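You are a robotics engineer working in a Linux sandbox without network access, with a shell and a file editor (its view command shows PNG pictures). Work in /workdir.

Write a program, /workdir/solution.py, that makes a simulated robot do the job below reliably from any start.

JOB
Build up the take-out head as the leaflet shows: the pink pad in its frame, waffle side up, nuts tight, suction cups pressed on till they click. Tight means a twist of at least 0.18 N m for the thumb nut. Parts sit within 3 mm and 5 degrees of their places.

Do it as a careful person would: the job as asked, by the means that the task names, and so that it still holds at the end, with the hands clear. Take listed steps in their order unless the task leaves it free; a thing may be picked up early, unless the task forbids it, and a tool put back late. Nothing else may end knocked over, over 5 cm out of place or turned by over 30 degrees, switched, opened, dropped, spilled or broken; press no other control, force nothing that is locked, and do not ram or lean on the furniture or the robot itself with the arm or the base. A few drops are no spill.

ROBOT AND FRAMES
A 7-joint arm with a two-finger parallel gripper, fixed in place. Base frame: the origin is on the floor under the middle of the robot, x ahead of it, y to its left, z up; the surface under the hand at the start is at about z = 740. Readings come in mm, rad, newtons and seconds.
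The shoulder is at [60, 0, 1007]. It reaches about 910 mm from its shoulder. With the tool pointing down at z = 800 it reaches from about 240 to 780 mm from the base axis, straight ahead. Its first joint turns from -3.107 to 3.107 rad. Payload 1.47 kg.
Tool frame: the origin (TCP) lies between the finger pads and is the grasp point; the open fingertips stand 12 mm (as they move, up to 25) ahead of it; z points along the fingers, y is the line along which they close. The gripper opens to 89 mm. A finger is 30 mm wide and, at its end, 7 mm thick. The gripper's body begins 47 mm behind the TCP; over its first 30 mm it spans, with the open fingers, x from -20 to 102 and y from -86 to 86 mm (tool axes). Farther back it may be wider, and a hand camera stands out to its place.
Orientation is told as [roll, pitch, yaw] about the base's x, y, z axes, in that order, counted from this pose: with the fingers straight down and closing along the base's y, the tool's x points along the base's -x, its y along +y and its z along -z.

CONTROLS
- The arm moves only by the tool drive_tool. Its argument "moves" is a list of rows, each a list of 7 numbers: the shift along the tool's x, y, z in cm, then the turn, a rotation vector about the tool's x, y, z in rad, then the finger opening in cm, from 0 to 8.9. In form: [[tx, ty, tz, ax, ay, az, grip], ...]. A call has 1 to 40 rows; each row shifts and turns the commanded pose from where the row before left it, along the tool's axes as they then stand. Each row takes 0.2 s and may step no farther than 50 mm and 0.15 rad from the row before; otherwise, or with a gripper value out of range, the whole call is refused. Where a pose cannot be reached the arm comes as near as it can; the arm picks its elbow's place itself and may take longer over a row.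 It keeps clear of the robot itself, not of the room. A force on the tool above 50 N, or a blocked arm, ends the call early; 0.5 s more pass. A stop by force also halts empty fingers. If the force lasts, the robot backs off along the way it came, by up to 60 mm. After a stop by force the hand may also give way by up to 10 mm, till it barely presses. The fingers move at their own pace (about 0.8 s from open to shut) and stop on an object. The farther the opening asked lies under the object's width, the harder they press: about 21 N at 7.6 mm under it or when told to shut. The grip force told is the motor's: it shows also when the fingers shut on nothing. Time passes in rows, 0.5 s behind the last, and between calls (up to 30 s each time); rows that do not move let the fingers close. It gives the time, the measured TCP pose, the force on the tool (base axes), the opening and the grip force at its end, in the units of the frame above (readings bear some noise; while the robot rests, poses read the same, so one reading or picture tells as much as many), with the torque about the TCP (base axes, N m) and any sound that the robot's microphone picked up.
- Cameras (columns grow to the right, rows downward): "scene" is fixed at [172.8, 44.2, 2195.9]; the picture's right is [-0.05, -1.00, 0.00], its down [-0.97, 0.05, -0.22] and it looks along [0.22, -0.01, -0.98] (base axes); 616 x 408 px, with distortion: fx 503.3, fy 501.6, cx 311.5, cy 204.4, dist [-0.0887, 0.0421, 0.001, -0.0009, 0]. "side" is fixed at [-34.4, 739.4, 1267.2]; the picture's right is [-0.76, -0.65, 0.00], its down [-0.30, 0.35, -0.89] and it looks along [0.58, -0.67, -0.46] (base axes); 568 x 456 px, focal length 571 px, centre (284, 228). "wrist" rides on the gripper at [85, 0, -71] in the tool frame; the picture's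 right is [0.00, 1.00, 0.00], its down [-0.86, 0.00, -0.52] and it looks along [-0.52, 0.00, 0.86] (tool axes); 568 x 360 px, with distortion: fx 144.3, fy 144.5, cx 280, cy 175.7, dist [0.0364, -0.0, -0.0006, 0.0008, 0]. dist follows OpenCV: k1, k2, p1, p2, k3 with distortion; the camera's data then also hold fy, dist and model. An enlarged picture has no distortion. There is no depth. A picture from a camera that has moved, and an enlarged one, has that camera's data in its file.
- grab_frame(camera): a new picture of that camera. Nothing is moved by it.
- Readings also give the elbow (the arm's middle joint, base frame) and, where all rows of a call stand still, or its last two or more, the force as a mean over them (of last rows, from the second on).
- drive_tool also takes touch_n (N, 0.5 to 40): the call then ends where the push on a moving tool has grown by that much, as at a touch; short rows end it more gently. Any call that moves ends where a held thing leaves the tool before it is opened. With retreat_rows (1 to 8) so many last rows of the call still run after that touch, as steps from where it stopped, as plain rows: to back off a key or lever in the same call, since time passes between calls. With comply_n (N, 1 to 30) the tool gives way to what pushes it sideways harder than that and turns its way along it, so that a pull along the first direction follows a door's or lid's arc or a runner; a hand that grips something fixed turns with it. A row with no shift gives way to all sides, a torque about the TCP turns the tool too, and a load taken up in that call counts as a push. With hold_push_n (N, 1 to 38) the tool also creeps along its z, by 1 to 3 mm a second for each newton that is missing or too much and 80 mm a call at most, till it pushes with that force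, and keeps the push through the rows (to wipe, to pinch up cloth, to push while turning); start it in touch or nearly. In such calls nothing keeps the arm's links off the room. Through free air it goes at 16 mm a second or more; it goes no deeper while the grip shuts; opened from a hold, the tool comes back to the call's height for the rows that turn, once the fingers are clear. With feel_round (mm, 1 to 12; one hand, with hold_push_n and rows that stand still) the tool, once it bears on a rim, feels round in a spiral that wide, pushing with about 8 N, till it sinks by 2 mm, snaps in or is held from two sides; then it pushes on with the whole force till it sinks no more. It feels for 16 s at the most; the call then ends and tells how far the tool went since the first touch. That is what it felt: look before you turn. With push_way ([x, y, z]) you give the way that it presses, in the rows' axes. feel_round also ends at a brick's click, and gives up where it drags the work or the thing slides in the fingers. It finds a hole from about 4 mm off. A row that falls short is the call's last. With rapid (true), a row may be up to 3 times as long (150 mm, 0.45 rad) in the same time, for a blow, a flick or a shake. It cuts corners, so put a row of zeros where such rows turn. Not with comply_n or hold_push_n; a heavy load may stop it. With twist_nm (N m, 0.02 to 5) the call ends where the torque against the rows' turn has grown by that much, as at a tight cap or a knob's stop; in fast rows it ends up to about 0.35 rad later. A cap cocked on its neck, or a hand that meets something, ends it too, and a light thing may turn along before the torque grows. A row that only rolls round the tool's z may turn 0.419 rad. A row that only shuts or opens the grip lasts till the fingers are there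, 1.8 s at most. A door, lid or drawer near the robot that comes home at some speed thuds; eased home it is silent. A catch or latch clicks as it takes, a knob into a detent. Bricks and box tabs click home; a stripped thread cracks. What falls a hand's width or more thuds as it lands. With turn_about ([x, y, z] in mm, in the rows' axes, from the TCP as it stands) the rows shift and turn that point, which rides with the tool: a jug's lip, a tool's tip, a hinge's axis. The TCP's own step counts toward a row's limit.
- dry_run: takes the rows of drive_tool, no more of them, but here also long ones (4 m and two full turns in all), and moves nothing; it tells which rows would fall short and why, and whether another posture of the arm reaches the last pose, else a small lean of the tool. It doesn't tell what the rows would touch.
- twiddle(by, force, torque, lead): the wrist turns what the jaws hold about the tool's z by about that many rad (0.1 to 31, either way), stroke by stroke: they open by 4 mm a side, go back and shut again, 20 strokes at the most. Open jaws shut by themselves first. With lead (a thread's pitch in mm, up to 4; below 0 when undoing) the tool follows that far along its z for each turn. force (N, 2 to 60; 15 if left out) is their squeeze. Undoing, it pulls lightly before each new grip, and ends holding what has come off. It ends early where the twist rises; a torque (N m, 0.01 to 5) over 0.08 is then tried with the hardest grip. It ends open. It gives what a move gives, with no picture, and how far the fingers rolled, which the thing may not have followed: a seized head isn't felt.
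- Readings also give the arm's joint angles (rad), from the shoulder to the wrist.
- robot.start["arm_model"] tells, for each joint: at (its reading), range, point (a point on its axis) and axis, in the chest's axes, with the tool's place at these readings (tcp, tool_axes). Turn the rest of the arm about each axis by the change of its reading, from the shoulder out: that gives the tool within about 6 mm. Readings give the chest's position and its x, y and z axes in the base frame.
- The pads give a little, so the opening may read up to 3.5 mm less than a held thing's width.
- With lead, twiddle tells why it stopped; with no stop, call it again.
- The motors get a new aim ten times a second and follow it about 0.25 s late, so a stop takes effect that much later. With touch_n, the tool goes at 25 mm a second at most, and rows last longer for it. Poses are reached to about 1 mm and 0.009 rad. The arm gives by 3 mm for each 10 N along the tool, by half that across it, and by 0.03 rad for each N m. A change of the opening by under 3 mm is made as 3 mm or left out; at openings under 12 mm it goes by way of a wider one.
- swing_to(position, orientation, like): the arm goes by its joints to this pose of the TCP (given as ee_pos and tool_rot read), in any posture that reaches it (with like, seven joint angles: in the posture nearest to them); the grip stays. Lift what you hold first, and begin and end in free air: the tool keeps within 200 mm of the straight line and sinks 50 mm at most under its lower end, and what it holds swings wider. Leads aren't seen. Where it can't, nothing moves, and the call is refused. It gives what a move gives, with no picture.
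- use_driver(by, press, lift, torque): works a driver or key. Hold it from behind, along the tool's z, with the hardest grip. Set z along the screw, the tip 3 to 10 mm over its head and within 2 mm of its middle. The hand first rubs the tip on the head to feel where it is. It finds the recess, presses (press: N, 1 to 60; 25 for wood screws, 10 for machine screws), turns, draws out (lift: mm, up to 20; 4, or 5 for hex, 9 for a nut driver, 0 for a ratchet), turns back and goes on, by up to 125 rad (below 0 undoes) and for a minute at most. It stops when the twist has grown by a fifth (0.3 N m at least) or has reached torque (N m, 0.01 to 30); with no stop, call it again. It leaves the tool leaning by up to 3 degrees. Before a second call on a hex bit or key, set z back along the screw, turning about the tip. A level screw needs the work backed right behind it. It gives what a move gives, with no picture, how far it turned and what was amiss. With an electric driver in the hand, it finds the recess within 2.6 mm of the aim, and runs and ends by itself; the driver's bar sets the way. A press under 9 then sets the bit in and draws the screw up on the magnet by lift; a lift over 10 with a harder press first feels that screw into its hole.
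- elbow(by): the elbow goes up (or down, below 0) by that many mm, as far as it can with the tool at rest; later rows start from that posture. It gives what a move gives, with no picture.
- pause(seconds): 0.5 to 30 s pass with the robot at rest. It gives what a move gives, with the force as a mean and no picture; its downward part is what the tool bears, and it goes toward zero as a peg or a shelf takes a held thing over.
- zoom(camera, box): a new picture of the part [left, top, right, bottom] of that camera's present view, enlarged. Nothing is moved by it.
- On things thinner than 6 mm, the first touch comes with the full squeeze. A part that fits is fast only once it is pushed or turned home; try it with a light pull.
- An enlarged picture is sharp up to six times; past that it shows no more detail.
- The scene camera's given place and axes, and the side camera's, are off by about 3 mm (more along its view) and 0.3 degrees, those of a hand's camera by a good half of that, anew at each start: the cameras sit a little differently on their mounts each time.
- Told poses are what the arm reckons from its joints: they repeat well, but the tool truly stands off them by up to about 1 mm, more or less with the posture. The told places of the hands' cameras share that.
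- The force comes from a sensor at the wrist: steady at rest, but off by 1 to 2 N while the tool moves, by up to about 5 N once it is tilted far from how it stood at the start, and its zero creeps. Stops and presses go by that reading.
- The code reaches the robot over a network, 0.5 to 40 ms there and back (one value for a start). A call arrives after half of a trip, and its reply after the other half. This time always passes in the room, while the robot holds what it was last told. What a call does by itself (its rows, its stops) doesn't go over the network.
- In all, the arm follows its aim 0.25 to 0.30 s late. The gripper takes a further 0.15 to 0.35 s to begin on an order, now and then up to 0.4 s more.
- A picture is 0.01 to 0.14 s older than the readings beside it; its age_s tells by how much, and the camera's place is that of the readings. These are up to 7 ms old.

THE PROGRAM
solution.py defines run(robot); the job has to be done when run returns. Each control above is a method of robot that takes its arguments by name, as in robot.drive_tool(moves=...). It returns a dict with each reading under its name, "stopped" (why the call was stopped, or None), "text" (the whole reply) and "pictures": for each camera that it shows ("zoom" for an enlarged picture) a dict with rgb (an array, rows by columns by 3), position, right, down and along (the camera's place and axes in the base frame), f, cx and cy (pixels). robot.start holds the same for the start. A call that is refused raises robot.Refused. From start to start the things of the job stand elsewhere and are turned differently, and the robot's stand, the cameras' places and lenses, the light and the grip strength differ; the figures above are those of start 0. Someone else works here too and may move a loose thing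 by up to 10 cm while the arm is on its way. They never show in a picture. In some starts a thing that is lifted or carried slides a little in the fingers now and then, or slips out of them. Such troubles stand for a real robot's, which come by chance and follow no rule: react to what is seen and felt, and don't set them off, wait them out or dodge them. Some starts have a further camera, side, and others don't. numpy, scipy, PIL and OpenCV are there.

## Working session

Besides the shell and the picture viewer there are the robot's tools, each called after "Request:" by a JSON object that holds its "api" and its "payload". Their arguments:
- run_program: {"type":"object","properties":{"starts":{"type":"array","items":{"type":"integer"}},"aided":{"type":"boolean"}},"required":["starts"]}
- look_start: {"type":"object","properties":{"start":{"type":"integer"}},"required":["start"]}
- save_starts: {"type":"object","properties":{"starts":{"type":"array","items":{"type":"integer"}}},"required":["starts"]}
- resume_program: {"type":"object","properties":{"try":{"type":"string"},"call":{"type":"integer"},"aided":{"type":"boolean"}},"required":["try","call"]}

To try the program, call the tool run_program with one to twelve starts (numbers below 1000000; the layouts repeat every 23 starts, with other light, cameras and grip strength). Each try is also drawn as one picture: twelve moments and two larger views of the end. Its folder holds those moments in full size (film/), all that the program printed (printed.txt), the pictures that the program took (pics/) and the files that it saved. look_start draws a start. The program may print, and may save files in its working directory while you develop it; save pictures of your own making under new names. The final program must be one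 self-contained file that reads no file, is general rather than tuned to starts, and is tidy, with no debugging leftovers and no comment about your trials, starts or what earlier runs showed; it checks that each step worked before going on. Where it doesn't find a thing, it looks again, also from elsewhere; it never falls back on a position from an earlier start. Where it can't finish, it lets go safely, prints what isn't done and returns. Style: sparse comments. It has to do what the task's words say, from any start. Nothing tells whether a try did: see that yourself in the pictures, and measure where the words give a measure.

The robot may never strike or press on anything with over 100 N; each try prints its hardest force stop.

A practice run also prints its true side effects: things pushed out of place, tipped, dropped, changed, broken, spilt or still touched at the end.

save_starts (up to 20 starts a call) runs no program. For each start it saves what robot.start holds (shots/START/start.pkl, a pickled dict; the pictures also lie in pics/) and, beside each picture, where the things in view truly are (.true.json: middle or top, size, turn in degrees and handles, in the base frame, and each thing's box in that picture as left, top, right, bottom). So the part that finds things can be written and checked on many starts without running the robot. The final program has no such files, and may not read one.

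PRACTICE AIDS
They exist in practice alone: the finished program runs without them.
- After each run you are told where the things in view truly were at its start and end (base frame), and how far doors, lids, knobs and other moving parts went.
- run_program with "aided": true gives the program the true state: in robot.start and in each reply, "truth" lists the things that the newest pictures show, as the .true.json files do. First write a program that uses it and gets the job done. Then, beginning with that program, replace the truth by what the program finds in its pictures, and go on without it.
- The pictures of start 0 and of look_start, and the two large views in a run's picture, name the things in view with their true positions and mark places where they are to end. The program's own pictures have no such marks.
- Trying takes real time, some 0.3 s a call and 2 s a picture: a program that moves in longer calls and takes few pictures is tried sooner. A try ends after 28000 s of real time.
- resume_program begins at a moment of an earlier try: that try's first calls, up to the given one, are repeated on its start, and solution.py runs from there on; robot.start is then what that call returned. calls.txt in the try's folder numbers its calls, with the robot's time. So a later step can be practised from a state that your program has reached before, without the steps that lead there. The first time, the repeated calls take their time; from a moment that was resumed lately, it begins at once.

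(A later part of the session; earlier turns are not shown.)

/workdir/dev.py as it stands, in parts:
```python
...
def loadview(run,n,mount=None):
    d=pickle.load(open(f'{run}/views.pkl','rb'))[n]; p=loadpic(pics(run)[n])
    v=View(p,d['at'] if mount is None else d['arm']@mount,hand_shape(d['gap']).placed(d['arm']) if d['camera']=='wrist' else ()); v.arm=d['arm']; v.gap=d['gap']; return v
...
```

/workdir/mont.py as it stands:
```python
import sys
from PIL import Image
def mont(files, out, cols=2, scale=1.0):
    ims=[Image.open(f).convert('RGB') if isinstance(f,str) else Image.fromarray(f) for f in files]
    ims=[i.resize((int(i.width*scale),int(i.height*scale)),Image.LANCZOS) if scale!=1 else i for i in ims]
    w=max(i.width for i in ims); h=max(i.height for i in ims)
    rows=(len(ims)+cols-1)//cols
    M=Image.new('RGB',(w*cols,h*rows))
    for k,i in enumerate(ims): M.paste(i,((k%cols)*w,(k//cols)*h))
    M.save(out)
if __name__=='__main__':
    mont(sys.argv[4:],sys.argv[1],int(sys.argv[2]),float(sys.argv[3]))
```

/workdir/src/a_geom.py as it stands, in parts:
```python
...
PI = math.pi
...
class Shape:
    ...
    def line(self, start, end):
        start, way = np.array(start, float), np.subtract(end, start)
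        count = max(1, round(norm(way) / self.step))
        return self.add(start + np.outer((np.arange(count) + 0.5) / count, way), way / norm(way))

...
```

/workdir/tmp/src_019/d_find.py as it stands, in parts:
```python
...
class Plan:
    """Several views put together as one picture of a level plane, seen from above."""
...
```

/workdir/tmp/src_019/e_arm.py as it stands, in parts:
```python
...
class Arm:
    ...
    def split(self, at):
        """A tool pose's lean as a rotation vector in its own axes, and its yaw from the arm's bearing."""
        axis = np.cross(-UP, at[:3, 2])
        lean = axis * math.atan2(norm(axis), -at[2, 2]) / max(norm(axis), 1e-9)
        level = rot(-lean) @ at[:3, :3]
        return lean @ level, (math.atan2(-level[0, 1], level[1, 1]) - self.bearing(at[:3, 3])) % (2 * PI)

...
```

Request:
{"api": "run_program", "payload": {"starts": [0,5,7,10,23,24,25,26,27,29,31,32]}}

```text
start 0: the program ran to its end; ended at 1382 s after 857 calls; force stops 0; side effects: none; picture: runs/019_start0/film.png
truly, at the start (base frame, mm): backing plate middle [369.0, 247.0, 746.0], turned 30.0 degrees; pink waffle pad middle [527.0, 234.0, 753.0], turned -27.0 degrees; pad frame middle [651.0, 389.0, 747.0], turned 108.0 degrees; cup arm middle [459.0, 24.0, 759.0], turned 163.0 degrees; cup arm middle [843.0, -218.0, 759.0], turned 175.0 degrees; thumb nut middle [552.0, -314.0, 749.0], turned 105.0 degrees; suction cup middle [732.0, 96.0, 751.0], turned 1.0 degrees; thumb nut middle [493.0, -106.0, 749.0], turned -20.0 degrees; suction cup middle [642.0, -158.0, 751.0], turned -175.0 degrees; thumb nut middle [510.0, -208.0, 749.0], turned 112.0 degrees; suction cup middle [320.0, -74.0, 751.0], turned -172.0 degrees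; thumb nut middle [571.0, -401.0, 749.0], turned 73.0 degrees; suction cup middle [749.0, -274.0, 751.0], turned 73.0 degrees
truly, at the end (base frame, mm): backing plate middle [620.0, 20.0, 778.0], turned -90.0 degrees; pink waffle pad middle [620.0, 20.0, 793.0], turned -90.0 degrees; pad frame middle [620.0, 20.0, 791.0], turned 90.0 degrees; cup arm middle [620.0, -88.0, 787.0], turned 90.0 degrees; cup arm middle [621.0, 128.0, 787.0], turned 90.0 degrees; thumb nut middle [620.0, -88.0, 791.0], turned 98.0 degrees; suction cup middle [668.0, -89.0, 809.0], turned -12.0 degrees; thumb nut middle [620.0, -33.0, 807.0], turned -27.0 degrees; suction cup middle [572.0, -88.0, 809.0], turned -175.0 degrees; thumb nut middle [620.0, 73.0, 807.0], turned 104.0 degrees; suction cup middle [573.0, 128.0, 809.0], turned -164.0 degrees; thumb nut middle [620.0, 128.0, 791.0], turned 71.0 degrees; suction cup middle [669.0, 127.0, 809.0], turned 130.0 degrees
Trouble: the thumb nut slipped out of the fingers.
The take-out head is built.

start 5: the program ran to its end; ended at 1515 s after 986 calls; force stops 0; side effects: none; picture: runs/019_start5/film.png
truly, at the start (base frame, mm): backing plate middle [445.0, 442.0, 746.0], turned 73.0 degrees; pink waffle pad middle [592.0, 539.0, 753.0], turned 165.0 degrees; pad frame middle [435.0, 606.0, 747.0], turned -137.0 degrees; cup arm middle [488.0, 279.0, 759.0], turned -141.0 degrees; cup arm middle [834.0, 34.0, 759.0], turned -34.0 degrees; thumb nut middle [546.0, 3.0, 749.0], turned -81.0 degrees; suction cup middle [773.0, -58.0, 751.0], turned -38.0 degrees; thumb nut middle [726.0, 64.0, 749.0], turned 88.0 degrees; suction cup middle [609.0, 174.0, 751.0], turned -125.0 degrees; thumb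 nut middle [479.0, 113.0, 749.0], turned -62.0 degrees; suction cup middle [499.0, -141.0, 751.0], turned 12.0 degrees; thumb nut middle [548.0, -163.0, 749.0], turned -174.0 degrees; suction cup middle [646.0, 109.0, 751.0], turned 90.0 degrees
truly, at the end (base frame, mm): backing plate middle [620.0, 320.0, 778.0], turned 90.0 degrees; pink waffle pad middle [620.0, 320.0, 793.0], turned -90.0 degrees; pad frame middle [620.0, 320.0, 791.0], turned -90.0 degrees; cup arm middle [620.0, 212.0, 787.0], turned -90.0 degrees; cup arm middle [621.0, 428.0, 787.0], turned -90.0 degrees; thumb nut middle [620.0, 428.0, 791.0], turned -86.0 degrees; suction cup middle [573.0, 428.0, 809.0], turned 7.0 degrees; thumb nut middle [620.0, 373.0, 807.0], turned 45.0 degrees; suction cup middle [572.0, 212.0, 809.0], turned -106.0 degrees; thumb nut middle [620.0, 267.0, 807.0], turned -71.0 degrees; suction cup middle [669.0, 428.0, 809.0], turned -7.0 degrees; thumb nut middle [620.0, 212.0, 791.0], turned -169.0 degrees; suction cup middle [668.0, 211.0, 809.0], turned 60.0 degrees
Trouble: the pad frame slipped out of the fingers.
The take-out head is built.

start 7: the program ran to its end; ended at 1933 s after 1216 calls; force stops 0; side effects: none; picture: runs/019_start7/film.png
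truly, at the start (base frame, mm): backing plate middle [594.0, 333.0, 746.0], turned -100.0 degrees; pink waffle pad middle [494.0, 307.0, 753.0], turned -105.0 degrees; pad frame middle [815.0, 377.0, 747.0], turned 10.0 degrees; cup arm middle [549.0, -40.0, 759.0], turned -95.0 degrees; cup arm middle [490.0, -205.0, 759.0], turned -93.0 degrees; thumb nut middle [500.0, 180.0, 749.0], turned -107.0 degrees; suction cup middle [579.0, -312.0, 751.0], turned -58.0 degrees; thumb nut middle [538.0, 22.0, 749.0], turned -113.0 degrees; suction cup middle [491.0, -132.0, 751.0], turned 13.0 degrees; thumb nut middle [434.0, 14.0, 749.0], turned 146.0 degrees; suction cup middle [767.0, -140.0, 751.0], turned 14.0 degrees; thumb nut middle [571.0, -122.0, 749.0], turned -19.0 degrees; suction cup middle [763.0, -261.0, 751.0], turned 77.0 degrees
truly, at the end (base frame, mm): backing plate middle [620.0, 120.0, 778.0], turned -90.0 degrees; pink waffle pad middle [620.0, 120.0, 793.0], turned -90.0 degrees; pad frame middle [620.0, 119.0, 791.0], turned -90.0 degrees; cup arm middle [621.0, 12.0, 787.0], turned -90.0 degrees; cup arm middle [621.0, 228.0, 787.0], turned -90.0 degrees; thumb nut middle [620.0, 173.0, 807.0], turned -83.0 degrees; suction cup middle [669.0, 228.0, 809.0], turned 135.0 degrees; thumb nut middle [620.0, 67.0, 807.0], turned -117.0 degrees; suction cup middle [573.0, 228.0, 809.0], turned -18.0 degrees; thumb nut middle [620.0, 228.0, 791.0], turned 144.0 degrees; suction cup middle [669.0, 12.0, 809.0], turned 13.0 degrees; thumb nut middle [620.0, 12.0, 791.0], turned -20.0 degrees; suction cup middle [573.0, 12.0, 809.0], turned 110.0 degrees
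Trouble: the backing plate slipped out of the fingers.
Trouble: the thumb nut slipped out of the fingers.
Trouble: the suction cup slipped out of the fingers.
Trouble: the suction cup wasn't where it had been.
Trouble: the suction cup slipped out of the fingers.
The take-out head is built.

start 10: the program ran to its end; ended at 1232 s after 864 calls; force stops 0; side effects: none; picture: runs/019_start10/film.png
truly, at the start (base frame, mm): backing plate middle [561.0, 110.0, 746.0], turned -76.0 degrees; pink waffle pad middle [405.0, 52.0, 753.0], turned -76.0 degrees; pad frame middle [688.0, 199.0, 747.0], turned -178.0 degrees; cup arm middle [674.0, -255.0, 759.0], turned -98.0 degrees; cup arm middle [790.0, -451.0, 759.0], turned 54.0 degrees; thumb nut middle [382.0, -209.0, 749.0], turned 125.0 degrees; suction cup middle [759.0, -5.0, 751.0], turned -114.0 degrees; thumb nut middle [702.0, -340.0, 749.0], turned 108.0 degrees; suction cup middle [556.0, -175.0, 751.0], turned -77.0 degrees; thumb nut middle [412.0, -432.0, 749.0], turned 132.0 degrees; suction cup middle [584.0, -419.0, 751.0], turned -12.0 degrees; thumb nut middle [439.0, -150.0, 749.0], turned 14.0 degrees; suction cup middle [488.0, -313.0, 751.0], turned -13.0 degrees
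truly, at the end (base frame, mm): backing plate middle [620.0, -80.0, 778.0], turned -90.0 degrees; pink waffle pad middle [620.0, -80.0, 793.0], turned -90.0 degrees; pad frame middle [620.0, -81.0, 791.0], turned 90.0 degrees; cup arm middle [620.0, -188.0, 787.0], turned -90.0 degrees; cup arm middle [621.0, 28.0, 787.0], turned 90.0 degrees; thumb nut middle [620.0, -27.0, 807.0], turned 115.0 degrees; suction cup middle [668.0, -189.0, 809.0], turned -129.0 degrees; thumb nut middle [620.0, -188.0, 791.0], turned 144.0 degrees; suction cup middle [572.0, -188.0, 809.0], turned -108.0 degrees; thumb nut middle [620.0, 28.0, 791.0], turned 163.0 degrees; suction cup middle [573.0, 28.0, 809.0], turned 33.0 degrees; thumb nut middle [620.0, -133.0, 807.0], turned 6.0 degrees; suction cup middle [669.0, 28.0, 809.0], turned 32.0 degrees
Trouble: the thumb nut slipped out of the fingers.
The take-out head is built.

start 23: the program ran to its end; ended at 1744 s after 1061 calls; force stops 0; side effects: none; picture: runs/019_start23/film.png
truly, at the start (base frame, mm): backing plate middle [369.0, 247.0, 746.0], turned 30.0 degrees; pink waffle pad middle [527.0, 234.0, 753.0], turned -27.0 degrees; pad frame middle [651.0, 389.0, 747.0], turned 108.0 degrees; cup arm middle [459.0, 24.0, 759.0], turned 163.0 degrees; cup arm middle [843.0, -218.0, 759.0], turned 175.0 degrees; thumb nut middle [552.0, -314.0, 749.0], turned 105.0 degrees; suction cup middle [732.0, 96.0, 751.0], turned 1.0 degrees; thumb nut middle [493.0, -106.0, 749.0], turned -20.0 degrees; suction cup middle [642.0, -158.0, 751.0], turned -175.0 degrees; thumb nut middle [510.0, -208.0, 749.0], turned 112.0 degrees; suction cup middle [320.0, -74.0, 751.0], turned -172.0 degrees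; thumb nut middle [571.0, -401.0, 749.0], turned 73.0 degrees; suction cup middle [749.0, -274.0, 751.0], turned 73.0 degrees
truly, at the end (base frame, mm): backing plate middle [620.0, 20.0, 778.0], turned -90.0 degrees; pink waffle pad middle [620.0, 20.0, 793.0], turned -90.0 degrees; pad frame middle [620.0, 20.0, 791.0], turned 90.0 degrees; cup arm middle [621.0, -88.0, 787.0], turned 90.0 degrees; cup arm middle [621.0, 128.0, 787.0], turned 90.0 degrees; thumb nut middle [620.0, -88.0, 791.0], turned 95.0 degrees; suction cup middle [669.0, -88.0, 809.0], turned -16.0 degrees; thumb nut middle [620.0, -33.0, 807.0], turned -32.0 degrees; suction cup middle [573.0, -88.0, 809.0], turned -174.0 degrees; thumb nut middle [620.0, 73.0, 807.0], turned 98.0 degrees; suction cup middle [669.0, 128.0, 809.0], turned 152.0 degrees; thumb nut middle [620.0, 128.0, 791.0], turned 108.0 degrees; suction cup middle [573.0, 128.0, 809.0], turned 118.0 degrees
Trouble: the thumb nut slipped out of the fingers.
Trouble: the arm was stopped: fell short.
Trouble: the arm was stopped: fell short.
The take-out head is built.

start 24: the program ran to its end; ended at 52 s after 57 calls; force stops 0; side effects: none; picture: runs/019_start24/film.png
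truly, at the start (base frame, mm): backing plate middle [424.0, 230.0, 746.0], turned 35.0 degrees; pink waffle pad middle [592.0, 339.0, 753.0], turned -179.0 degrees; pad frame middle [690.0, 207.0, 747.0], turned -130.0 degrees; cup arm middle [441.0, -62.0, 759.0], turned 69.0 degrees; cup arm middle [499.0, 79.0, 759.0], turned 171.0 degrees; thumb nut middle [595.0, -121.0, 749.0], turned -9.0 degrees; suction cup middle [755.0, 88.0, 751.0], turned -17.0 degrees; thumb nut middle [482.0, -342.0, 749.0], turned 74.0 degrees; suction cup middle [608.0, -403.0, 751.0], turned -38.0 degrees; thumb nut middle [609.0, -187.0, 749.0], turned 69.0 degrees; suction cup middle [479.0, -155.0, 751.0], turned -36.0 degrees; thumb nut middle [733.0, -364.0, 749.0], turned 164.0 degrees; suction cup middle [742.0, -126.0, 751.0], turned -114.0 degrees
truly, at the end (base frame, mm): backing plate middle [424.0, 230.0, 746.0], turned 35.0 degrees; pink waffle pad middle [592.0, 339.0, 753.0], turned -179.0 degrees; pad frame middle [690.0, 207.0, 747.0], turned -130.0 degrees; cup arm middle [441.0, -62.0, 759.0], turned 69.0 degrees; cup arm middle [499.0, 79.0, 759.0], turned 171.0 degrees; thumb nut middle [595.0, -121.0, 749.0], turned -9.0 degrees; suction cup middle [755.0, 88.0, 751.0], turned -17.0 degrees; thumb nut middle [482.0, -342.0, 749.0], turned 74.0 degrees; suction cup middle [608.0, -403.0, 751.0], turned -38.0 degrees; thumb nut middle [609.0, -187.0, 749.0], turned 69.0 degrees; suction cup middle [479.0, -155.0, 751.0], turned -36.0 degrees; thumb nut middle [733.0, -364.0, 749.0], turned 164.0 degrees; suction cup middle [742.0, -126.0, 751.0], turned -114.0 degrees
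Trouble: the arm was stopped: fell short.
Trouble: the arm was stopped: fell short.
Trouble: the arm was stopped: fell short.
Trouble: the arm was stopped: fell short.
Trouble: the arm was stopped: fell short.
Trouble: the arm was stopped: fell short.
Trouble: the arm was stopped: fell short.
Trouble: the arm was stopped: fell short.
Trouble: the arm was stopped: fell short.
Trouble: the arm was stopped: fell short.
Trouble: the arm was stopped: fell short.
Trouble: the arm was stopped: fell short.
Not done: find the head, and the steps after it.
Trouble: the arm was stopped: fell short.
Trouble: the arm was stopped: fell short.
Trouble: the arm was stopped: fell short.

start 25: the program ran to its end; ended at 1164 s after 791 calls; force stops 0; side effects: none; picture: runs/019_start25/film.png
truly, at the start (base frame, mm): backing plate middle [455.0, 171.0, 746.0], turned -161.0 degrees; pink waffle pad middle [495.0, 274.0, 753.0], turned -8.0 degrees; pad frame middle [645.0, 595.0, 747.0], turned 75.0 degrees; cup arm middle [701.0, 76.0, 759.0], turned -15.0 degrees; cup arm middle [513.0, -49.0, 759.0], turned 0.0 degrees; thumb nut middle [638.0, -200.0, 749.0], turned 99.0 degrees; suction cup middle [778.0, 97.0, 751.0], turned -110.0 degrees; thumb nut middle [668.0, -102.0, 749.0], turned -29.0 degrees; suction cup middle [751.0, -36.0, 751.0], turned 98.0 degrees; thumb nut middle [545.0, 77.0, 749.0], turned 86.0 degrees; suction cup middle [697.0, -207.0, 751.0], turned -62.0 degrees; thumb nut middle [422.0, 76.0, 749.0], turned -150.0 degrees; suction cup middle [761.0, 162.0, 751.0], turned -155.0 degrees
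truly, at the end (base frame, mm): backing plate middle [620.0, 220.0, 778.0], turned -90.0 degrees; pink waffle pad middle [621.0, 220.0, 793.0], turned -90.0 degrees; pad frame middle [620.0, 220.0, 791.0], turned 90.0 degrees; cup arm middle [620.0, 328.0, 787.0], turned -90.0 degrees; cup arm middle [620.0, 112.0, 787.0], turned -90.0 degrees; thumb nut middle [620.0, 328.0, 791.0], turned 123.0 degrees; suction cup middle [668.0, 112.0, 809.0], turned -154.0 degrees; thumb nut middle [620.0, 112.0, 791.0], turned -38.0 degrees; suction cup middle [572.0, 328.0, 809.0], turned 128.0 degrees; thumb nut middle [620.0, 167.0, 807.0], turned 77.0 degrees; suction cup middle [668.0, 328.0, 809.0], turned -17.0 degrees; thumb nut middle [620.0, 273.0, 807.0], turned 154.0 degrees; suction cup middle [572.0, 112.0, 809.0], turned -170.0 degrees
The take-out head is built.

start 26: the program ran to its end; ended at 2219 s after 1296 calls; force stops 0; side effects: none; picture: runs/019_start26/film.png
truly, at the start (base frame, mm): backing plate middle [446.0, 336.0, 746.0], turned -161.0 degrees; pink waffle pad middle [732.0, 295.0, 753.0], turned 149.0 degrees; pad frame middle [651.0, 429.0, 747.0], turned -38.0 degrees; cup arm middle [734.0, 83.0, 759.0], turned -99.0 degrees; cup arm middle [352.0, -89.0, 759.0], turned -47.0 degrees; thumb nut middle [439.0, 97.0, 749.0], turned -42.0 degrees; suction cup middle [564.0, 32.0, 751.0], turned -122.0 degrees; thumb nut middle [545.0, 131.0, 749.0], turned -15.0 degrees; suction cup middle [562.0, -123.0, 751.0], turned -11.0 degrees; thumb nut middle [500.0, 235.0, 749.0], turned 3.0 degrees; suction cup middle [708.0, -111.0, 751.0], turned -34.0 degrees; thumb nut middle [530.0, -184.0, 749.0], turned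 19.0 degrees; suction cup middle [722.0, -5.0, 751.0], turned -164.0 degrees
truly, at the end (base frame, mm): backing plate middle [620.0, 220.0, 778.0], turned -90.0 degrees; pink waffle pad middle [621.0, 220.0, 793.0], turned 90.0 degrees; pad frame middle [621.0, 220.0, 791.0], turned -90.0 degrees; cup arm middle [620.0, 112.0, 787.0], turned -90.0 degrees; cup arm middle [620.0, 328.0, 787.0], turned -90.0 degrees; thumb nut middle [620.0, 273.0, 807.0], turned -103.0 degrees; suction cup middle [572.0, 112.0, 809.0], turned -134.0 degrees; thumb nut middle [620.0, 112.0, 791.0], turned -54.0 degrees; suction cup middle [572.0, 328.0, 809.0], turned 30.0 degrees; thumb nut middle [620.0, 167.0, 807.0], turned -70.0 degrees; suction cup middle [668.0, 328.0, 809.0], turned 5.0 degrees; thumb nut middle [620.0, 328.0, 791.0], turned 145.0 degrees; suction cup middle [668.0, 112.0, 809.0], turned -157.0 degrees
Trouble: the pad wasn't where it had been.
Trouble: the thumb nut slipped out of the fingers.
Trouble: the thumb nut slipped out of the fingers.
The take-out head is built.

start 27: the program ran to its end; ended at 1141 s after 771 calls; force stops 0; side effects: none; picture: runs/019_start27/film.png
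truly, at the start (base frame, mm): backing plate middle [401.0, 457.0, 746.0], turned -27.0 degrees; pink waffle pad middle [749.0, 298.0, 753.0], turned -110.0 degrees; pad frame middle [604.0, 584.0, 747.0], turned 78.0 degrees; cup arm middle [510.0, 186.0, 759.0], turned -116.0 degrees; cup arm middle [554.0, 108.0, 759.0], turned 95.0 degrees; thumb nut middle [579.0, 20.0, 749.0], turned -172.0 degrees; suction cup middle [656.0, -69.0, 751.0], turned -120.0 degrees; thumb nut middle [527.0, -46.0, 749.0], turned -132.0 degrees; suction cup middle [510.0, 53.0, 751.0], turned 31.0 degrees; thumb nut middle [675.0, 170.0, 749.0], turned -152.0 degrees; suction cup middle [388.0, 219.0, 751.0], turned -1.0 degrees; thumb nut middle [610.0, -217.0, 749.0], turned 27.0 degrees; suction cup middle [664.0, -123.0, 751.0], turned -19.0 degrees
truly, at the end (base frame, mm): backing plate middle [620.0, 270.0, 778.0], turned -90.0 degrees; pink waffle pad middle [620.0, 270.0, 793.0], turned -90.0 degrees; pad frame middle [620.0, 270.0, 791.0], turned 90.0 degrees; cup arm middle [621.0, 378.0, 787.0], turned -90.0 degrees; cup arm middle [621.0, 162.0, 787.0], turned 90.0 degrees; thumb nut middle [620.0, 323.0, 807.0], turned 147.0 degrees; suction cup middle [669.0, 162.0, 809.0], turned -104.0 degrees; thumb nut middle [620.0, 162.0, 791.0], turned -127.0 degrees; suction cup middle [573.0, 162.0, 809.0], turned 31.0 degrees; thumb nut middle [620.0, 217.0, 807.0], turned -87.0 degrees; suction cup middle [669.0, 378.0, 809.0], turned 60.0 degrees; thumb nut middle [620.0, 378.0, 791.0], turned 47.0 degrees; suction cup middle [573.0, 378.0, 809.0], turned -3.0 degrees
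The take-out head is built.

start 29: the program ran to its end; ended at 1118 s after 761 calls; force stops 0; side effects: none; picture: runs/019_start29/film.png
truly, at the start (base frame, mm): backing plate middle [462.0, 198.0, 746.0], turned 67.0 degrees; pink waffle pad middle [687.0, 316.0, 753.0], turned -46.0 degrees; pad frame middle [480.0, 453.0, 747.0], turned -84.0 degrees; cup arm middle [550.0, -106.0, 759.0], turned 76.0 degrees; cup arm middle [601.0, -232.0, 759.0], turned -169.0 degrees; thumb nut middle [742.0, 58.0, 749.0], turned 71.0 degrees; suction cup middle [721.0, -57.0, 751.0], turned 65.0 degrees; thumb nut middle [387.0, -232.0, 749.0], turned 15.0 degrees; suction cup middle [577.0, 23.0, 751.0], turned -151.0 degrees; thumb nut middle [662.0, 33.0, 749.0], turned 157.0 degrees; suction cup middle [721.0, -134.0, 751.0], turned 102.0 degrees; thumb nut middle [467.0, -235.0, 749.0], turned 104.0 degrees; suction cup middle [674.0, -239.0, 751.0], turned 12.0 degrees
truly, at the end (base frame, mm): backing plate middle [620.0, 170.0, 778.0], turned 90.0 degrees; pink waffle pad middle [621.0, 170.0, 793.0], turned -90.0 degrees; pad frame middle [621.0, 170.0, 791.0], turned -90.0 degrees; cup arm middle [620.0, 62.0, 787.0], turned 90.0 degrees; cup arm middle [621.0, 278.0, 787.0], turned -90.0 degrees; thumb nut middle [620.0, 223.0, 807.0], turned 28.0 degrees; suction cup middle [668.0, 62.0, 809.0], turned 66.0 degrees; thumb nut middle [620.0, 278.0, 791.0], turned 49.0 degrees; suction cup middle [572.0, 62.0, 809.0], turned -159.0 degrees; thumb nut middle [620.0, 117.0, 807.0], turned 67.0 degrees; suction cup middle [669.0, 278.0, 809.0], turned 118.0 degrees; thumb nut middle [620.0, 62.0, 791.0], turned 107.0 degrees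; suction cup middle [573.0, 278.0, 809.0], turned 57.0 degrees
The take-out head is built.

start 31: the program ran to its end; ended at 1543 s after 1003 calls; force stops 0; side effects: none; picture: runs/019_start31/film.png
truly, at the start (base frame, mm): backing plate middle [732.0, 271.0, 746.0], turned -72.0 degrees; pink waffle pad middle [507.0, 362.0, 753.0], turned 176.0 degrees; pad frame middle [606.0, 534.0, 747.0], turned -105.0 degrees; cup arm middle [607.0, -275.0, 759.0], turned -58.0 degrees; cup arm middle [424.0, 265.0, 759.0], turned -2.0 degrees; thumb nut middle [428.0, -246.0, 749.0], turned 158.0 degrees; suction cup middle [652.0, 32.0, 751.0], turned -149.0 degrees; thumb nut middle [772.0, -52.0, 749.0], turned 39.0 degrees; suction cup middle [530.0, -139.0, 751.0], turned 67.0 degrees; thumb nut middle [557.0, 87.0, 749.0], turned 70.0 degrees; suction cup middle [525.0, -55.0, 751.0], turned 25.0 degrees; thumb nut middle [691.0, -139.0, 749.0], turned -140.0 degrees; suction cup middle [653.0, -78.0, 751.0], turned 150.0 degrees
truly, at the end (base frame, mm): backing plate middle [620.0, 220.0, 778.0], turned -90.0 degrees; pink waffle pad middle [621.0, 219.0, 793.0], turned 90.0 degrees; pad frame middle [621.0, 220.0, 791.0], turned -90.0 degrees; cup arm middle [621.0, 328.0, 787.0], turned -90.0 degrees; cup arm middle [621.0, 112.0, 787.0], turned -90.0 degrees; thumb nut middle [620.0, 328.0, 791.0], turned -154.0 degrees; suction cup middle [573.0, 112.0, 809.0], turned -134.0 degrees; thumb nut middle [620.0, 273.0, 807.0], turned -9.0 degrees; suction cup middle [669.0, 328.0, 809.0], turned 147.0 degrees; thumb nut middle [620.0, 167.0, 807.0], turned 89.0 degrees; suction cup middle [573.0, 328.0, 809.0], turned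 59.0 degrees; thumb nut middle [620.0, 112.0, 791.0], turned -151.0 degrees; suction cup middle [669.0, 111.0, 809.0], turned -179.0 degrees
The take-out head is built.

start 32: the program ran to its end; ended at 49 s after 57 calls; force stops 0; side effects: none; picture: runs/019_start32/film.png
truly, at the start (base frame, mm): backing plate middle [494.0, 436.0, 746.0], turned 134.0 degrees; pink waffle pad middle [632.0, 393.0, 753.0], turned 75.0 degrees; pad frame middle [783.0, 438.0, 747.0], turned 39.0 degrees; cup arm middle [582.0, -156.0, 759.0], turned 93.0 degrees; cup arm middle [776.0, -183.0, 759.0], turned -171.0 degrees; thumb nut middle [743.0, 27.0, 749.0], turned 118.0 degrees; suction cup middle [750.0, 277.0, 751.0], turned 7.0 degrees; thumb nut middle [689.0, -127.0, 749.0], turned -148.0 degrees; suction cup middle [745.0, 132.0, 751.0], turned 29.0 degrees; thumb nut middle [423.0, -154.0, 749.0], turned -62.0 degrees; suction cup middle [470.0, -239.0, 751.0], turned 81.0 degrees; thumb nut middle [439.0, -44.0, 749.0], turned 14.0 degrees; suction cup middle [568.0, 95.0, 751.0], turned -160.0 degrees
truly, at the end (base frame, mm): backing plate middle [494.0, 436.0, 746.0], turned 134.0 degrees; pink waffle pad middle [632.0, 393.0, 753.0], turned 75.0 degrees; pad frame middle [783.0, 438.0, 747.0], turned 39.0 degrees; cup arm middle [582.0, -156.0, 759.0], turned 93.0 degrees; cup arm middle [776.0, -183.0, 759.0], turned -171.0 degrees; thumb nut middle [743.0, 27.0, 749.0], turned 118.0 degrees; suction cup middle [750.0, 277.0, 751.0], turned 7.0 degrees; thumb nut middle [689.0, -127.0, 749.0], turned -148.0 degrees; suction cup middle [745.0, 132.0, 751.0], turned 29.0 degrees; thumb nut middle [423.0, -154.0, 749.0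], turned -62.0 degrees; suction cup middle [470.0, -239.0, 751.0], turned 81.0 degrees; thumb nut middle [439.0, -44.0, 749.0], turned 14.0 degrees; suction cup middle [568.0, 95.0, 751.0], turned -160.0 degrees
Trouble: the arm was stopped: fell short.
Trouble: the arm was stopped: fell short.
Trouble: the arm was stopped: fell short.
Trouble: the arm was stopped: fell short.
Trouble: the arm was stopped: fell short.
Trouble: the arm was stopped: fell short.
Trouble: the arm was stopped: fell short.
Trouble: the arm was stopped: fell short.
Trouble: the arm was stopped: fell short.
Trouble: the arm was stopped: fell short.
Trouble: the arm was stopped: fell short.
Trouble: the arm was stopped: fell short.
Not done: find the head, and the steps after it.
Trouble: the arm was stopped: fell short.
Trouble: the arm was stopped: fell short.
Trouble: the arm was stopped: fell short.
```

```bash
cd /workdir; head -9 runs/019_start24/log.txt | cut -c1-250; echo; head -7 runs/019_start32/log.txt | cut -c1-250; grep -n -B6 -A3 "TROUBLE" runs/019_start23/log.txt | cut -c1-200 | tail -32
```

```text
SURVEY
  #1 dr 18  t2 378.0 -124.6 1034.2 | 0.0 -0.01 0.94 F -0.4 0.2 0.3 Mz -0.01 g 88.8 0.1 q3 -0.41  
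TROUBLE in survey the arm was stopped: fell short
CLEAR_HAND
  #2 dr 2  t3 377.3 -124.5 1034.4 | 0.0 -0.0 0.94 F -0.4 -0.1 0.0 Mz 0.01 g 88.8 0.0 q3 -0.41  
  #3 dr 4  t5 377.9 -123.7 1064.8 | 0.0 -0.0 0.94 F -0.2 -0.2 -0.1 Mz -0.01 g 88.8 0.0 q3 -0.4  
  #4 dr 1  t6 377.8 -123.8 1064.6 | 0.0 -0.0 0.94 F -0.1 -0.1 -0.3 Mz -0.01 g 88.8 0.0 q3 -0.4  
SURVEY
  #5 dr 10  t6 375.9 -126.5 1064.5 | 0.0 -0.0 0.96 F -0.2 0.1 0.1 Mz -0.01 g 88.8 0.1 q3 -0.39  

SURVEY
  #1 dr 18  t2 365.5 -136.3 1047.2 | 0.0 -0.01 0.93 F 0.2 -0.4 0.0 Mz 0.01 g 88.7 0.0 q3 -0.4  
TROUBLE in survey the arm was stopped: fell short
CLEAR_HAND
  #2 dr 2  t3 365.4 -136.5 1047.6 | 0.0 -0.0 0.93 F 0.0 0.0 0.0 Mz 0.01 g 88.7 0.1 q3 -0.4  
  #3 dr 4  t5 365.1 -136.4 1078.3 | 0.0 -0.0 0.93 F 0.2 0.1 -0.1 Mz 0.0 g 88.7 0.1 q3 -0.39  
  #4 dr 1  t5 365.2 -136.5 1077.9 | 0.0 -0.0 0.93 F 0.1 0.0 -0.1 Mz 0.0 g 88.7 0.1 q3 -0.39  
602-  #483 zoom wrist pic 74
603-IN_HAND [0.1 0.0 35.1 y1.571 l0.000] -> ([0.1 0.0 35.1 y1.571 l0.000] 0.87)
604-  #484 dr 3  t780 570.2 -400.7 816.5 | 0.0 0.0 2.16 F 0.4 0.3 -0.8 Mz -0.01 g 25.6 28.0 q3 -0.16  
605-INSERT [620.0 -88.1 782.4 y1.570 l0.000] 14.5 12.0 3.0
606-  #485 dr 13  t782 587.2 -295.0 884.4 | 0.0 0.0 2.29 F 0.0 0.6 0.0 Mz -0.01 g 0.0 20.3 q3 -0.14 stopped in row 7: the held thing left the tool; the commanded pose is now the measured one HEARD thu
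607-  #486 dr 5  t783 587.2 -295.0 884.5 | -0.0 -0.0 2.29 F 0.0 0.2 -0.1 Mz 0.0 g 0.0 19.7 q3 -0.13  
608:TROUBLE in screw the thumb nut slipped out of the fingers
609-CLEAR_HAND
610-  #487 dr 2  t785 587.2 -295.0 884.5 | -0.0 -0.0 2.29 F 0.2 0.3 -0.1 Mz 0.0 g 6.0 0.1 q3 -0.13  
611-  #488 dr 4  t786 587.0 -294.9 914.7 | -0.0 0.0 2.29 F 0.5 0.4 -0.1 Mz -0.01 g 6.0 0.1 q3 -0.14  
--
700-IDENTIFY thumb nut [158.09, -144.41, 740.0]
701-  #559 dr 21  t937 177.9 -128.4 902.0 | -0.0 0.0 0.67 F 0.6 0.3 0.4 Mz 0.0 g 30.0 0.0 q3 0.55  
702-  #560 el 0 by=150 t938 178.1 -128.5 902.1 | 0.0 0.0 0.67 F 0.5 0.4 0.4 Mz 0.01 g 30.0 0.0 q3 0.52  
703-  #561 dr 3  t939 177.8 -128.8 901.0 | 0.0 -0.01 0.66 F 0.6 0.3 0.7 Mz 0.01 g 30.0 0.0 q3 0.52  
704-  #562 zoom wrist pic 101
705-  #563 dr 18  t941 170.1 -72.6 895.1 | 0.01 0.0 0.84 F 0.4 0.3 0.5 Mz 0.01 g 30.0 0.0 q3 0.51  
706:TROUBLE in find_lost the arm was stopped: fell short
707-CLEAR_HAND
708-  #564 dr 2  t942 170.4 -73.1 895.2 | 0.0 -0.01 0.84 F 0.4 0.1 0.4 Mz 0.01 g 36.0 0.1 q3 0.5  
709-  #565 dr 4  t943 170.7 -73.1 902.8 | 0.0 -0.01 0.84 F 0.1 0.5 0.4 Mz 0.0 g 36.0 0.0 q3 0.48  
--
803-LOOSE cup(318,-72,741) cup(732,96,740) cup(747,-269,740) cup(642,-155,740)
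804-IDENTIFY thumb nut [190.29, -135.17, 740.0]
805-  #642 dr 18  t1112 200.5 -111.9 900.8 | 0.0 -0.01 1.14 F 0.2 0.3 0.3 Mz 0.01 g 30.0 0.1 q3 0.1  
806-  #643 dr 3  t1114 200.4 -111.9 900.8 | 0.0 -0.01 1.14 F 0.0 0.4 0.3 Mz 0.01 g 30.0 0.1 q3 0.09  
807-  #644 zoom wrist pic 128
808-  #645 dr 16  t1117 183.5 -46.2 893.0 | 0.0 0.0 1.26 F 0.2 0.2 0.3 Mz 0.02 g 30.0 0.1 q3 -0.7  
809:TROUBLE in find_lost the arm was stopped: fell short
810-CLEAR_HAND
811-  #646 dr 2  t1118 183.5 -46.2 893.0 | 0.0 0.0 1.26 F 0.1 0.3 0.4 Mz 0.01 g 36.0 0.1 q3 -0.7  
812-  #647 dr 4  t1119 183.3 -46.3 924.2 | -0.0 0.0 1.26 F 0.4 0.4 0.4 Mz 0.01 g 36.0 0.1 q3 -0.57  
```

Request:
{"api": "save_starts", "payload": {"starts": [24,32,25,26,27,28,29,30,31,33,34,46,47,48,49,50,51,52,53,54]}}

```text
shots/24: start.pkl, pics/000_scene.true.json, pics/000_wrist.true.json, pics/000_side.true.json
shots/32: start.pkl, pics/000_scene.true.json, pics/000_wrist.true.json, pics/000_side.true.json
shots/25: start.pkl, pics/000_scene.true.json, pics/000_wrist.true.json, pics/000_side.true.json
shots/26: start.pkl, pics/000_scene.true.json, pics/000_wrist.true.json, pics/000_side.true.json
shots/27: start.pkl, pics/000_scene.true.json, pics/000_wrist.true.json, pics/000_side.true.json
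shots/28: start.pkl, pics/000_scene.true.json, pics/000_wrist.true.json, pics/000_side.true.json
shots/29: start.pkl, pics/000_scene.true.json, pics/000_wrist.true.json, pics/000_side.true.json
shots/30: start.pkl, pics/000_scene.true.json, pics/000_wrist.true.json, pics/000_side.true.json
shots/31: start.pkl, pics/000_scene.true.json, pics/000_wrist.true.json, pics/000_side.true.json
shots/33: start.pkl, pics/000_scene.true.json, pics/000_wrist.true.json, pics/000_side.true.json
shots/34: start.pkl, pics/000_scene.true.json, pics/000_wrist.true.json, pics/000_side.true.json
shots/46: start.pkl, pics/000_scene.true.json, pics/000_wrist.true.json, pics/000_side.true.json
shots/47: start.pkl, pics/000_scene.true.json, pics/000_wrist.true.json, pics/000_side.true.json
shots/48: start.pkl, pics/000_scene.true.json, pics/000_wrist.true.json, pics/000_side.true.json
shots/49: start.pkl, pics/000_scene.true.json, pics/000_wrist.true.json, pics/000_side.true.json
shots/50: start.pkl, pics/000_scene.true.json, pics/000_wrist.true.json, pics/000_side.true.json
shots/51: start.pkl, pics/000_scene.true.json, pics/000_wrist.true.json, pics/000_side.true.json
shots/52: start.pkl, pics/000_scene.true.json, pics/000_wrist.true.json, pics/000_side.true.json
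shots/53: start.pkl, pics/000_scene.true.json, pics/000_wrist.true.json, pics/000_side.true.json
shots/54: start.pkl, pics/000_scene.true.json, pics/000_wrist.true.json, pics/000_side.true.json
```

```bash
cd /workdir; export OMP_NUM_THREADS=1; cat > t20.py <<'EOF'
from dev import *
for s in sorted(int(d.split('/')[1]) for d in glob.glob('shots/*')):
    class R: start=pickle.load(open(f'shots/{s}/start.pkl','rb'))
    a=Arm(R); st=R.start
    print(s,st['ee_pos'],st['tool_rot'][2],st['joint angles'],'split %.2f'%a.split(a.at)[1], 'pred q7 %.2f'%(PI-a.split(a.at)[1]), 'side' in st['pictures'], np.round(a.shoulder).tolist())
print(a.low,a.high)
EOF
python t20.py; grep -v "^  #" runs/019_start23/log.txt | sed -n '/slipped/,$p' | grep -v "EXAMINE\|NUT_H" | head -40 | cut -c1-220
```

```text
0 [410.2, 234.3, 1078.2] 0.0 [0.827, -0.197, -0.211, 1.929, -0.044, 1.408, -2.513] split 5.69 pred q7 -2.55 True [60.0, -0.0, 1007.0]
1 [413.6, 112.2, 1042.8] -0.003 [1.548, -0.724, -0.908, 2.152, -0.552, 1.499, -2.311] split 5.97 pred q7 -2.83 True [60.0, 0.0, 1007.0]
2 [255.3, 258.0, 1019.3] -0.002 [0.922, -0.531, 0.002, 2.381, 0.002, 1.292, -2.218] split 5.36 pred q7 -2.22 True [60.0, 0.0, 1007.0]
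3 [390.1, 29.7, 1046.5] -0.002 [1.279, -0.866, -0.803, 2.243, -0.576, 1.576, -2.459] split 6.19 pred q7 -3.05 True [60.0, 0.0, 1007.0]
4 [453.8, -105.8, 1075.4] 0.004 [-0.731, -0.267, 0.405, 1.983, 0.105, 1.403, 2.782] split 0.27 pred q7 2.87 True [60.0, 0.0, 1007.0]
5 [321.2, 157.8, 1110.5] 0.0 [1.002, -0.607, -0.305, 2.142, -0.175, 1.587, -2.396] split 5.74 pred q7 -2.60 True [60.0, -0.0, 1007.0]
6 [435.4, 63.1, 1006.3] -0.002 [1.492, -0.766, -1.012, 2.21, -0.635, 1.438, -2.407] split 6.11 pred q7 -2.97 True [60.0, 0.0, 1007.0]
7 [410.1, -151.0, 1104.3] 0.0 [-0.632, -0.326, 0.182, 1.97, 0.058, 1.492, 2.677] split 0.41 pred q7 2.73 True [60.0, 0.0, 1007.0]
8 [444.6, -289.6, 1086.1] -0.002 [-0.616, 0.01, -0.03, 1.688, 0.0, 1.442, 2.498] split 0.64 pred q7 2.50 True [60.0, 0.0, 1007.0]
9 [443.9, -181.9, 1032.1] 0.0 [-0.798, -0.192, 0.326, 2.049, 0.065, 1.276, 2.646] split 0.44 pred q7 2.70 True [60.0, 0.0, 1007.0]
10 [526.6, -87.3, 1016.6] 0.0 [-1.979, -0.806, 1.335, 1.852, 0.78, 1.541, 2.372] split 0.18 pred q7 2.96 True [60.0, 0.0, 1007.0]
11 [411.3, 153.7, 1047.0] 0.002 [1.232, -0.435, -0.674, 2.131, -0.272, 1.367, -2.48] split 5.87 pred q7 -2.73 True [60.0, 0.0, 1007.0]
24 [463.4, -25.6, 1044.0] 0.001 [1.407, -0.77, -1.059, 2.037, -0.653, 1.553, -2.63] split 0.06 pred q7 3.08 True [60.0, 0.0, 1007.0]
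25 [350.9, 128.8, 1116.4] 0.0 [1.143, -0.621, -0.483, 2.087, -0.274, 1.618, -2.416] split 5.87 pred q7 -2.72 True [60.0, 0.0, 1007.0]
26 [425.8, 181.4, 1056.9] 0.0 [1.36, -0.353, -0.761, 2.028, -0.246, 1.379, -2.463] split 5.82 pred q7 -2.68 True [60.0, 0.0, 1007.0]
27 [387.3, 59.2, 1073.0] 0.0 [1.297, -0.782, -0.744, 2.171, -0.497, 1.599, -2.438] split 6.10 pred q7 -2.96 True [60.0, 0.0, 1007.0]
28 [436.5, -17.1, 1099.4] 0.001 [-1.489, -0.803, 0.918, 1.951, 0.614, 1.719, 2.494] split 0.05 pred q7 3.10 True [60.0, 0.0, 1007.0]
29 [451.2, -285.8, 1034.5] 0.0 [-0.588, 0.016, -0.044, 1.827, 0.002, 1.297, 2.508] split 0.63 pred q7 2.51 True [60.0, 0.0, 1007.0]
30 [408.3, -218.2, 1054.4] 0.0 [-0.717, -0.234, 0.14, 2.033, 0.035, 1.34, 2.552] split 0.56 pred q7 2.58 True [60.0, 0.0, 1007.0]
31 [444.4, -241.0, 1037.6] 0.0 [-0.6, -0.086, 0.038, 1.932, 0.003, 1.295, 2.578] split 0.56 pred q7 2.58 True [60.0, 0.0, 1007.0]
32 [442.9, -46.0, 1067.3] 0.002 [1.312, -0.806, -0.969, 2.03, -0.641, 1.628, -2.663] split 0.12 pred q7 3.02 True [60.0, -0.0, 1007.0]
33 [358.2, -131.1, 1105.5] -0.001 [-1.651, -0.843, 0.738, 2.075, 0.536, 1.735, 2.131] split 0.41 pred q7 2.73 True [60.0, 0.0, 1007.0]
34 [446.4, 265.5, 1019.8] 0.0 [0.6, -0.031, 0.002, 1.925, 0.0, 1.248, -2.539] split 5.68 pred q7 -2.54 True [60.0, -0.0, 1007.0]
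46 [423.9, 324.7, 1049.0] 0.0 [0.695, 0.028, 0.035, 1.773, -0.002, 1.34, -2.412] split 5.55 pred q7 -2.41 True [60.0, 0.0, 1007.0]
47 [403.6, 188.3, 1106.5] 0.002 [1.169, -0.34, -0.541, 1.927, -0.173, 1.511, -2.478] split 5.78 pred q7 -2.64 True [60.0, 0.0, 1007.0]
48 [422.1, -73.3, 1102.3] 0.0 [-1.627, -0.819, 0.892, 1.963, 0.613, 1.733, 2.33] split 0.20 pred q7 2.94 True [60.0, -0.0, 1007.0]
49 [453.4, 92.8, 1018.9] -0.002 [0.972, -0.319, -0.653, 2.145, -0.201, 1.26, -2.733] split 6.05 pred q7 -2.91 True [60.0, 0.0, 1007.0]
50 [474.2, -120.5, 1029.8] 0.0 [-0.871, -0.188, 0.539, 2.032, 0.101, 1.272, 2.773] split 0.28 pred q7 2.86 True [60.0, 0.0, 1007.0]
51 [374.1, 115.7, 1052.2] 0.0 [1.227, -0.658, -0.642, 2.243, -0.377, 1.463, -2.405] split 5.93 pred q7 -2.79 True [60.0, 0.0, 1007.0]
52 [380.2, 93.9, 1095.3] 0.0 [1.18, -0.642, -0.616, 2.114, -0.353, 1.578, -2.478] split 6.00 pred q7 -2.86 True [60.0, 0.0, 1007.0]
53 [375.6, 17.1, 1087.4] -0.002 [1.354, -0.949, -0.75, 2.145, -0.599, 1.756, -2.407] split 6.23 pred q7 -3.09 True [60.0, -0.0, 1007.0]
54 [348.7, -113.9, 1109.7] 0.0 [-1.632, -0.904, 0.705, 2.093, 0.548, 1.782, 2.122] split 0.38 pred q7 2.77 True [60.0, -0.0, 1007.0]
[-3.05433 -2.02458 -3.05433 -0.05236 -3.05433 -1.65806 -3.05433] [3.05433 2.05949 3.05433 3.15905 3.05433 3.10669 3.05433]
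TROUBLE in screw the thumb nut slipped out of the fingers
CLEAR_HAND
FIND_LOST
SEARCH thumb nut [587.2, -295.0, 749.5]
UPDATE . -> .
LOOSE *nut(551,-313,740) *nut(579,-349,740) cup(642,-155,740) cup(747,-269,740) cup(325,-73,740)
IDENTIFY thumb nut [551.35, -313.09, 749.47]
LOCATE 3 <thumb nut [552.7 -313.6 740.1 y0.037 l0.035]> up [0.03, 0.02, 1.0] worth 0.99 cpu 12.97
IDENTIFY thumb nut [578.54, -348.89, 749.48]
LOCATE 3 <thumb nut [580.1 -347.2 740.2 y-0.129 l0.101]> up [-0.0, 0.1, 0.99] worth 0.78 cpu 12.4
UPDATE . -> .
LOOSE *nut(580,-342,740) *nut(553,-304,740) cup(325,-73,740) *cup(731,95,740) cup(747,-269,740) cup(642,-155,740)
IDENTIFY suction cup [731.23, 94.8, 750.75]
LOCATE 3 <suction cup [731.8 96.2 740.5 y-0.014 l0.038]> up [-0.04, -0.0, 1.0] worth 1.23 cpu 11.87
IDENTIFY thumb nut [203.0, 616.0, 740.0]
LOCATE 3 <thumb nut [188.0 616.5 758.0 y2.319 l1.443]> up [-0.98, 0.14, -0.13] worth -0.6 cpu 13.87
IDENTIFY thumb nut [202.0, 265.0, 740.0]
LOCATE 3 <thumb nut [176.5 236.6 824.6 y-2.042 l1.436]> up [-0.99, 0.07, -0.13] worth -0.24 cpu 14.17
UPDATE . -> .
LOOSE cup(747,-269,740) cup(642,-155,740) cup(732,96,740)
IDENTIFY thumb nut [158.09, -144.41, 740.0]
TROUBLE in find_lost the arm was stopped: fell short
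CLEAR_HAND
FIND_LOST
SEARCH thumb nut [587.2, -295.0, 749.5]
UPDATE . -> .
LOOSE *nut(552,-312,740) *nut(581,-349,740) cup(642,-155,740) cup(747,-269,740) cup(732,96,740)
IDENTIFY thumb nut [552.23, -312.42, 749.48]
LOCATE 3 <thumb nut [552.7 -313.6 740.4 y-0.029 l0.031]> up [0.02, 0.02, 1.0] worth 1.08 cpu 13.26
IDENTIFY thumb nut [581.31, -348.99, 749.49]
LOCATE 3 <thumb nut [579.9 -349.1 740.9 y1.056 l0.008]> up [-0.01, -0.0, 1.0] worth 1.12 cpu 15.99
UPDATE . -> .
LOOSE *nut(580,-342,740) *nut(553,-304,740) *cup(325,-73,740) cup(732,96,740) cup(747,-269,740) cup(642,-155,740)
IDENTIFY suction cup [324.59, -72.88, 750.75]
LOCATE 3 <suction cup [317.8 -72.1 740.8 y0.037 l0.145]> up [-0.12, 0.07, 0.99] worth 1.18 cpu 17.12
IDENTIFY thumb nut [203.0, 617.0, 740.0]
LOCATE 3 <thumb nut [187.9 608.4 757.0 y2.103 l1.447]> up [-0.97, 0.21, -0.12] worth -0.53 cpu 17.41
IDENTIFY thumb nut [202.0, 263.0, 740.0]
LOCATE 3 <thumb nut [176.6 235.5 824.7 y-0.663 l1.440]> up [-0.98, -0.16, -0.13] worth -0.19 cpu 20.07
UPDATE . -> .
```

```bash
cd /workdir; export OMP_NUM_THREADS=1; cat > t20.py <<'EOF'
from dev import *
ims=[]
for s in (23,26,7,5):
    run=f'runs/019_start{s}'; vs=[loadview(run,n) for n in range(9)]
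    p=Plan(vs,(140,-640),(1040,800),14); im=(np.clip(p.colours*150,0,255)).astype(np.uint8).transpose(1,0,2)[::-1,::-1].copy()
    for x in (200,1000): cv2.line(im,(0,int((1040-x)/2)),(719,int((1040-x)/2)),(255,0,0),1)
    ims.append(cv2.resize(im,None,fx=.75,fy=.75,interpolation=cv2.INTER_AREA))
mont(ims,'tmp/a.png',2)
EOF
python t20.py
```

```text
(no output)
```

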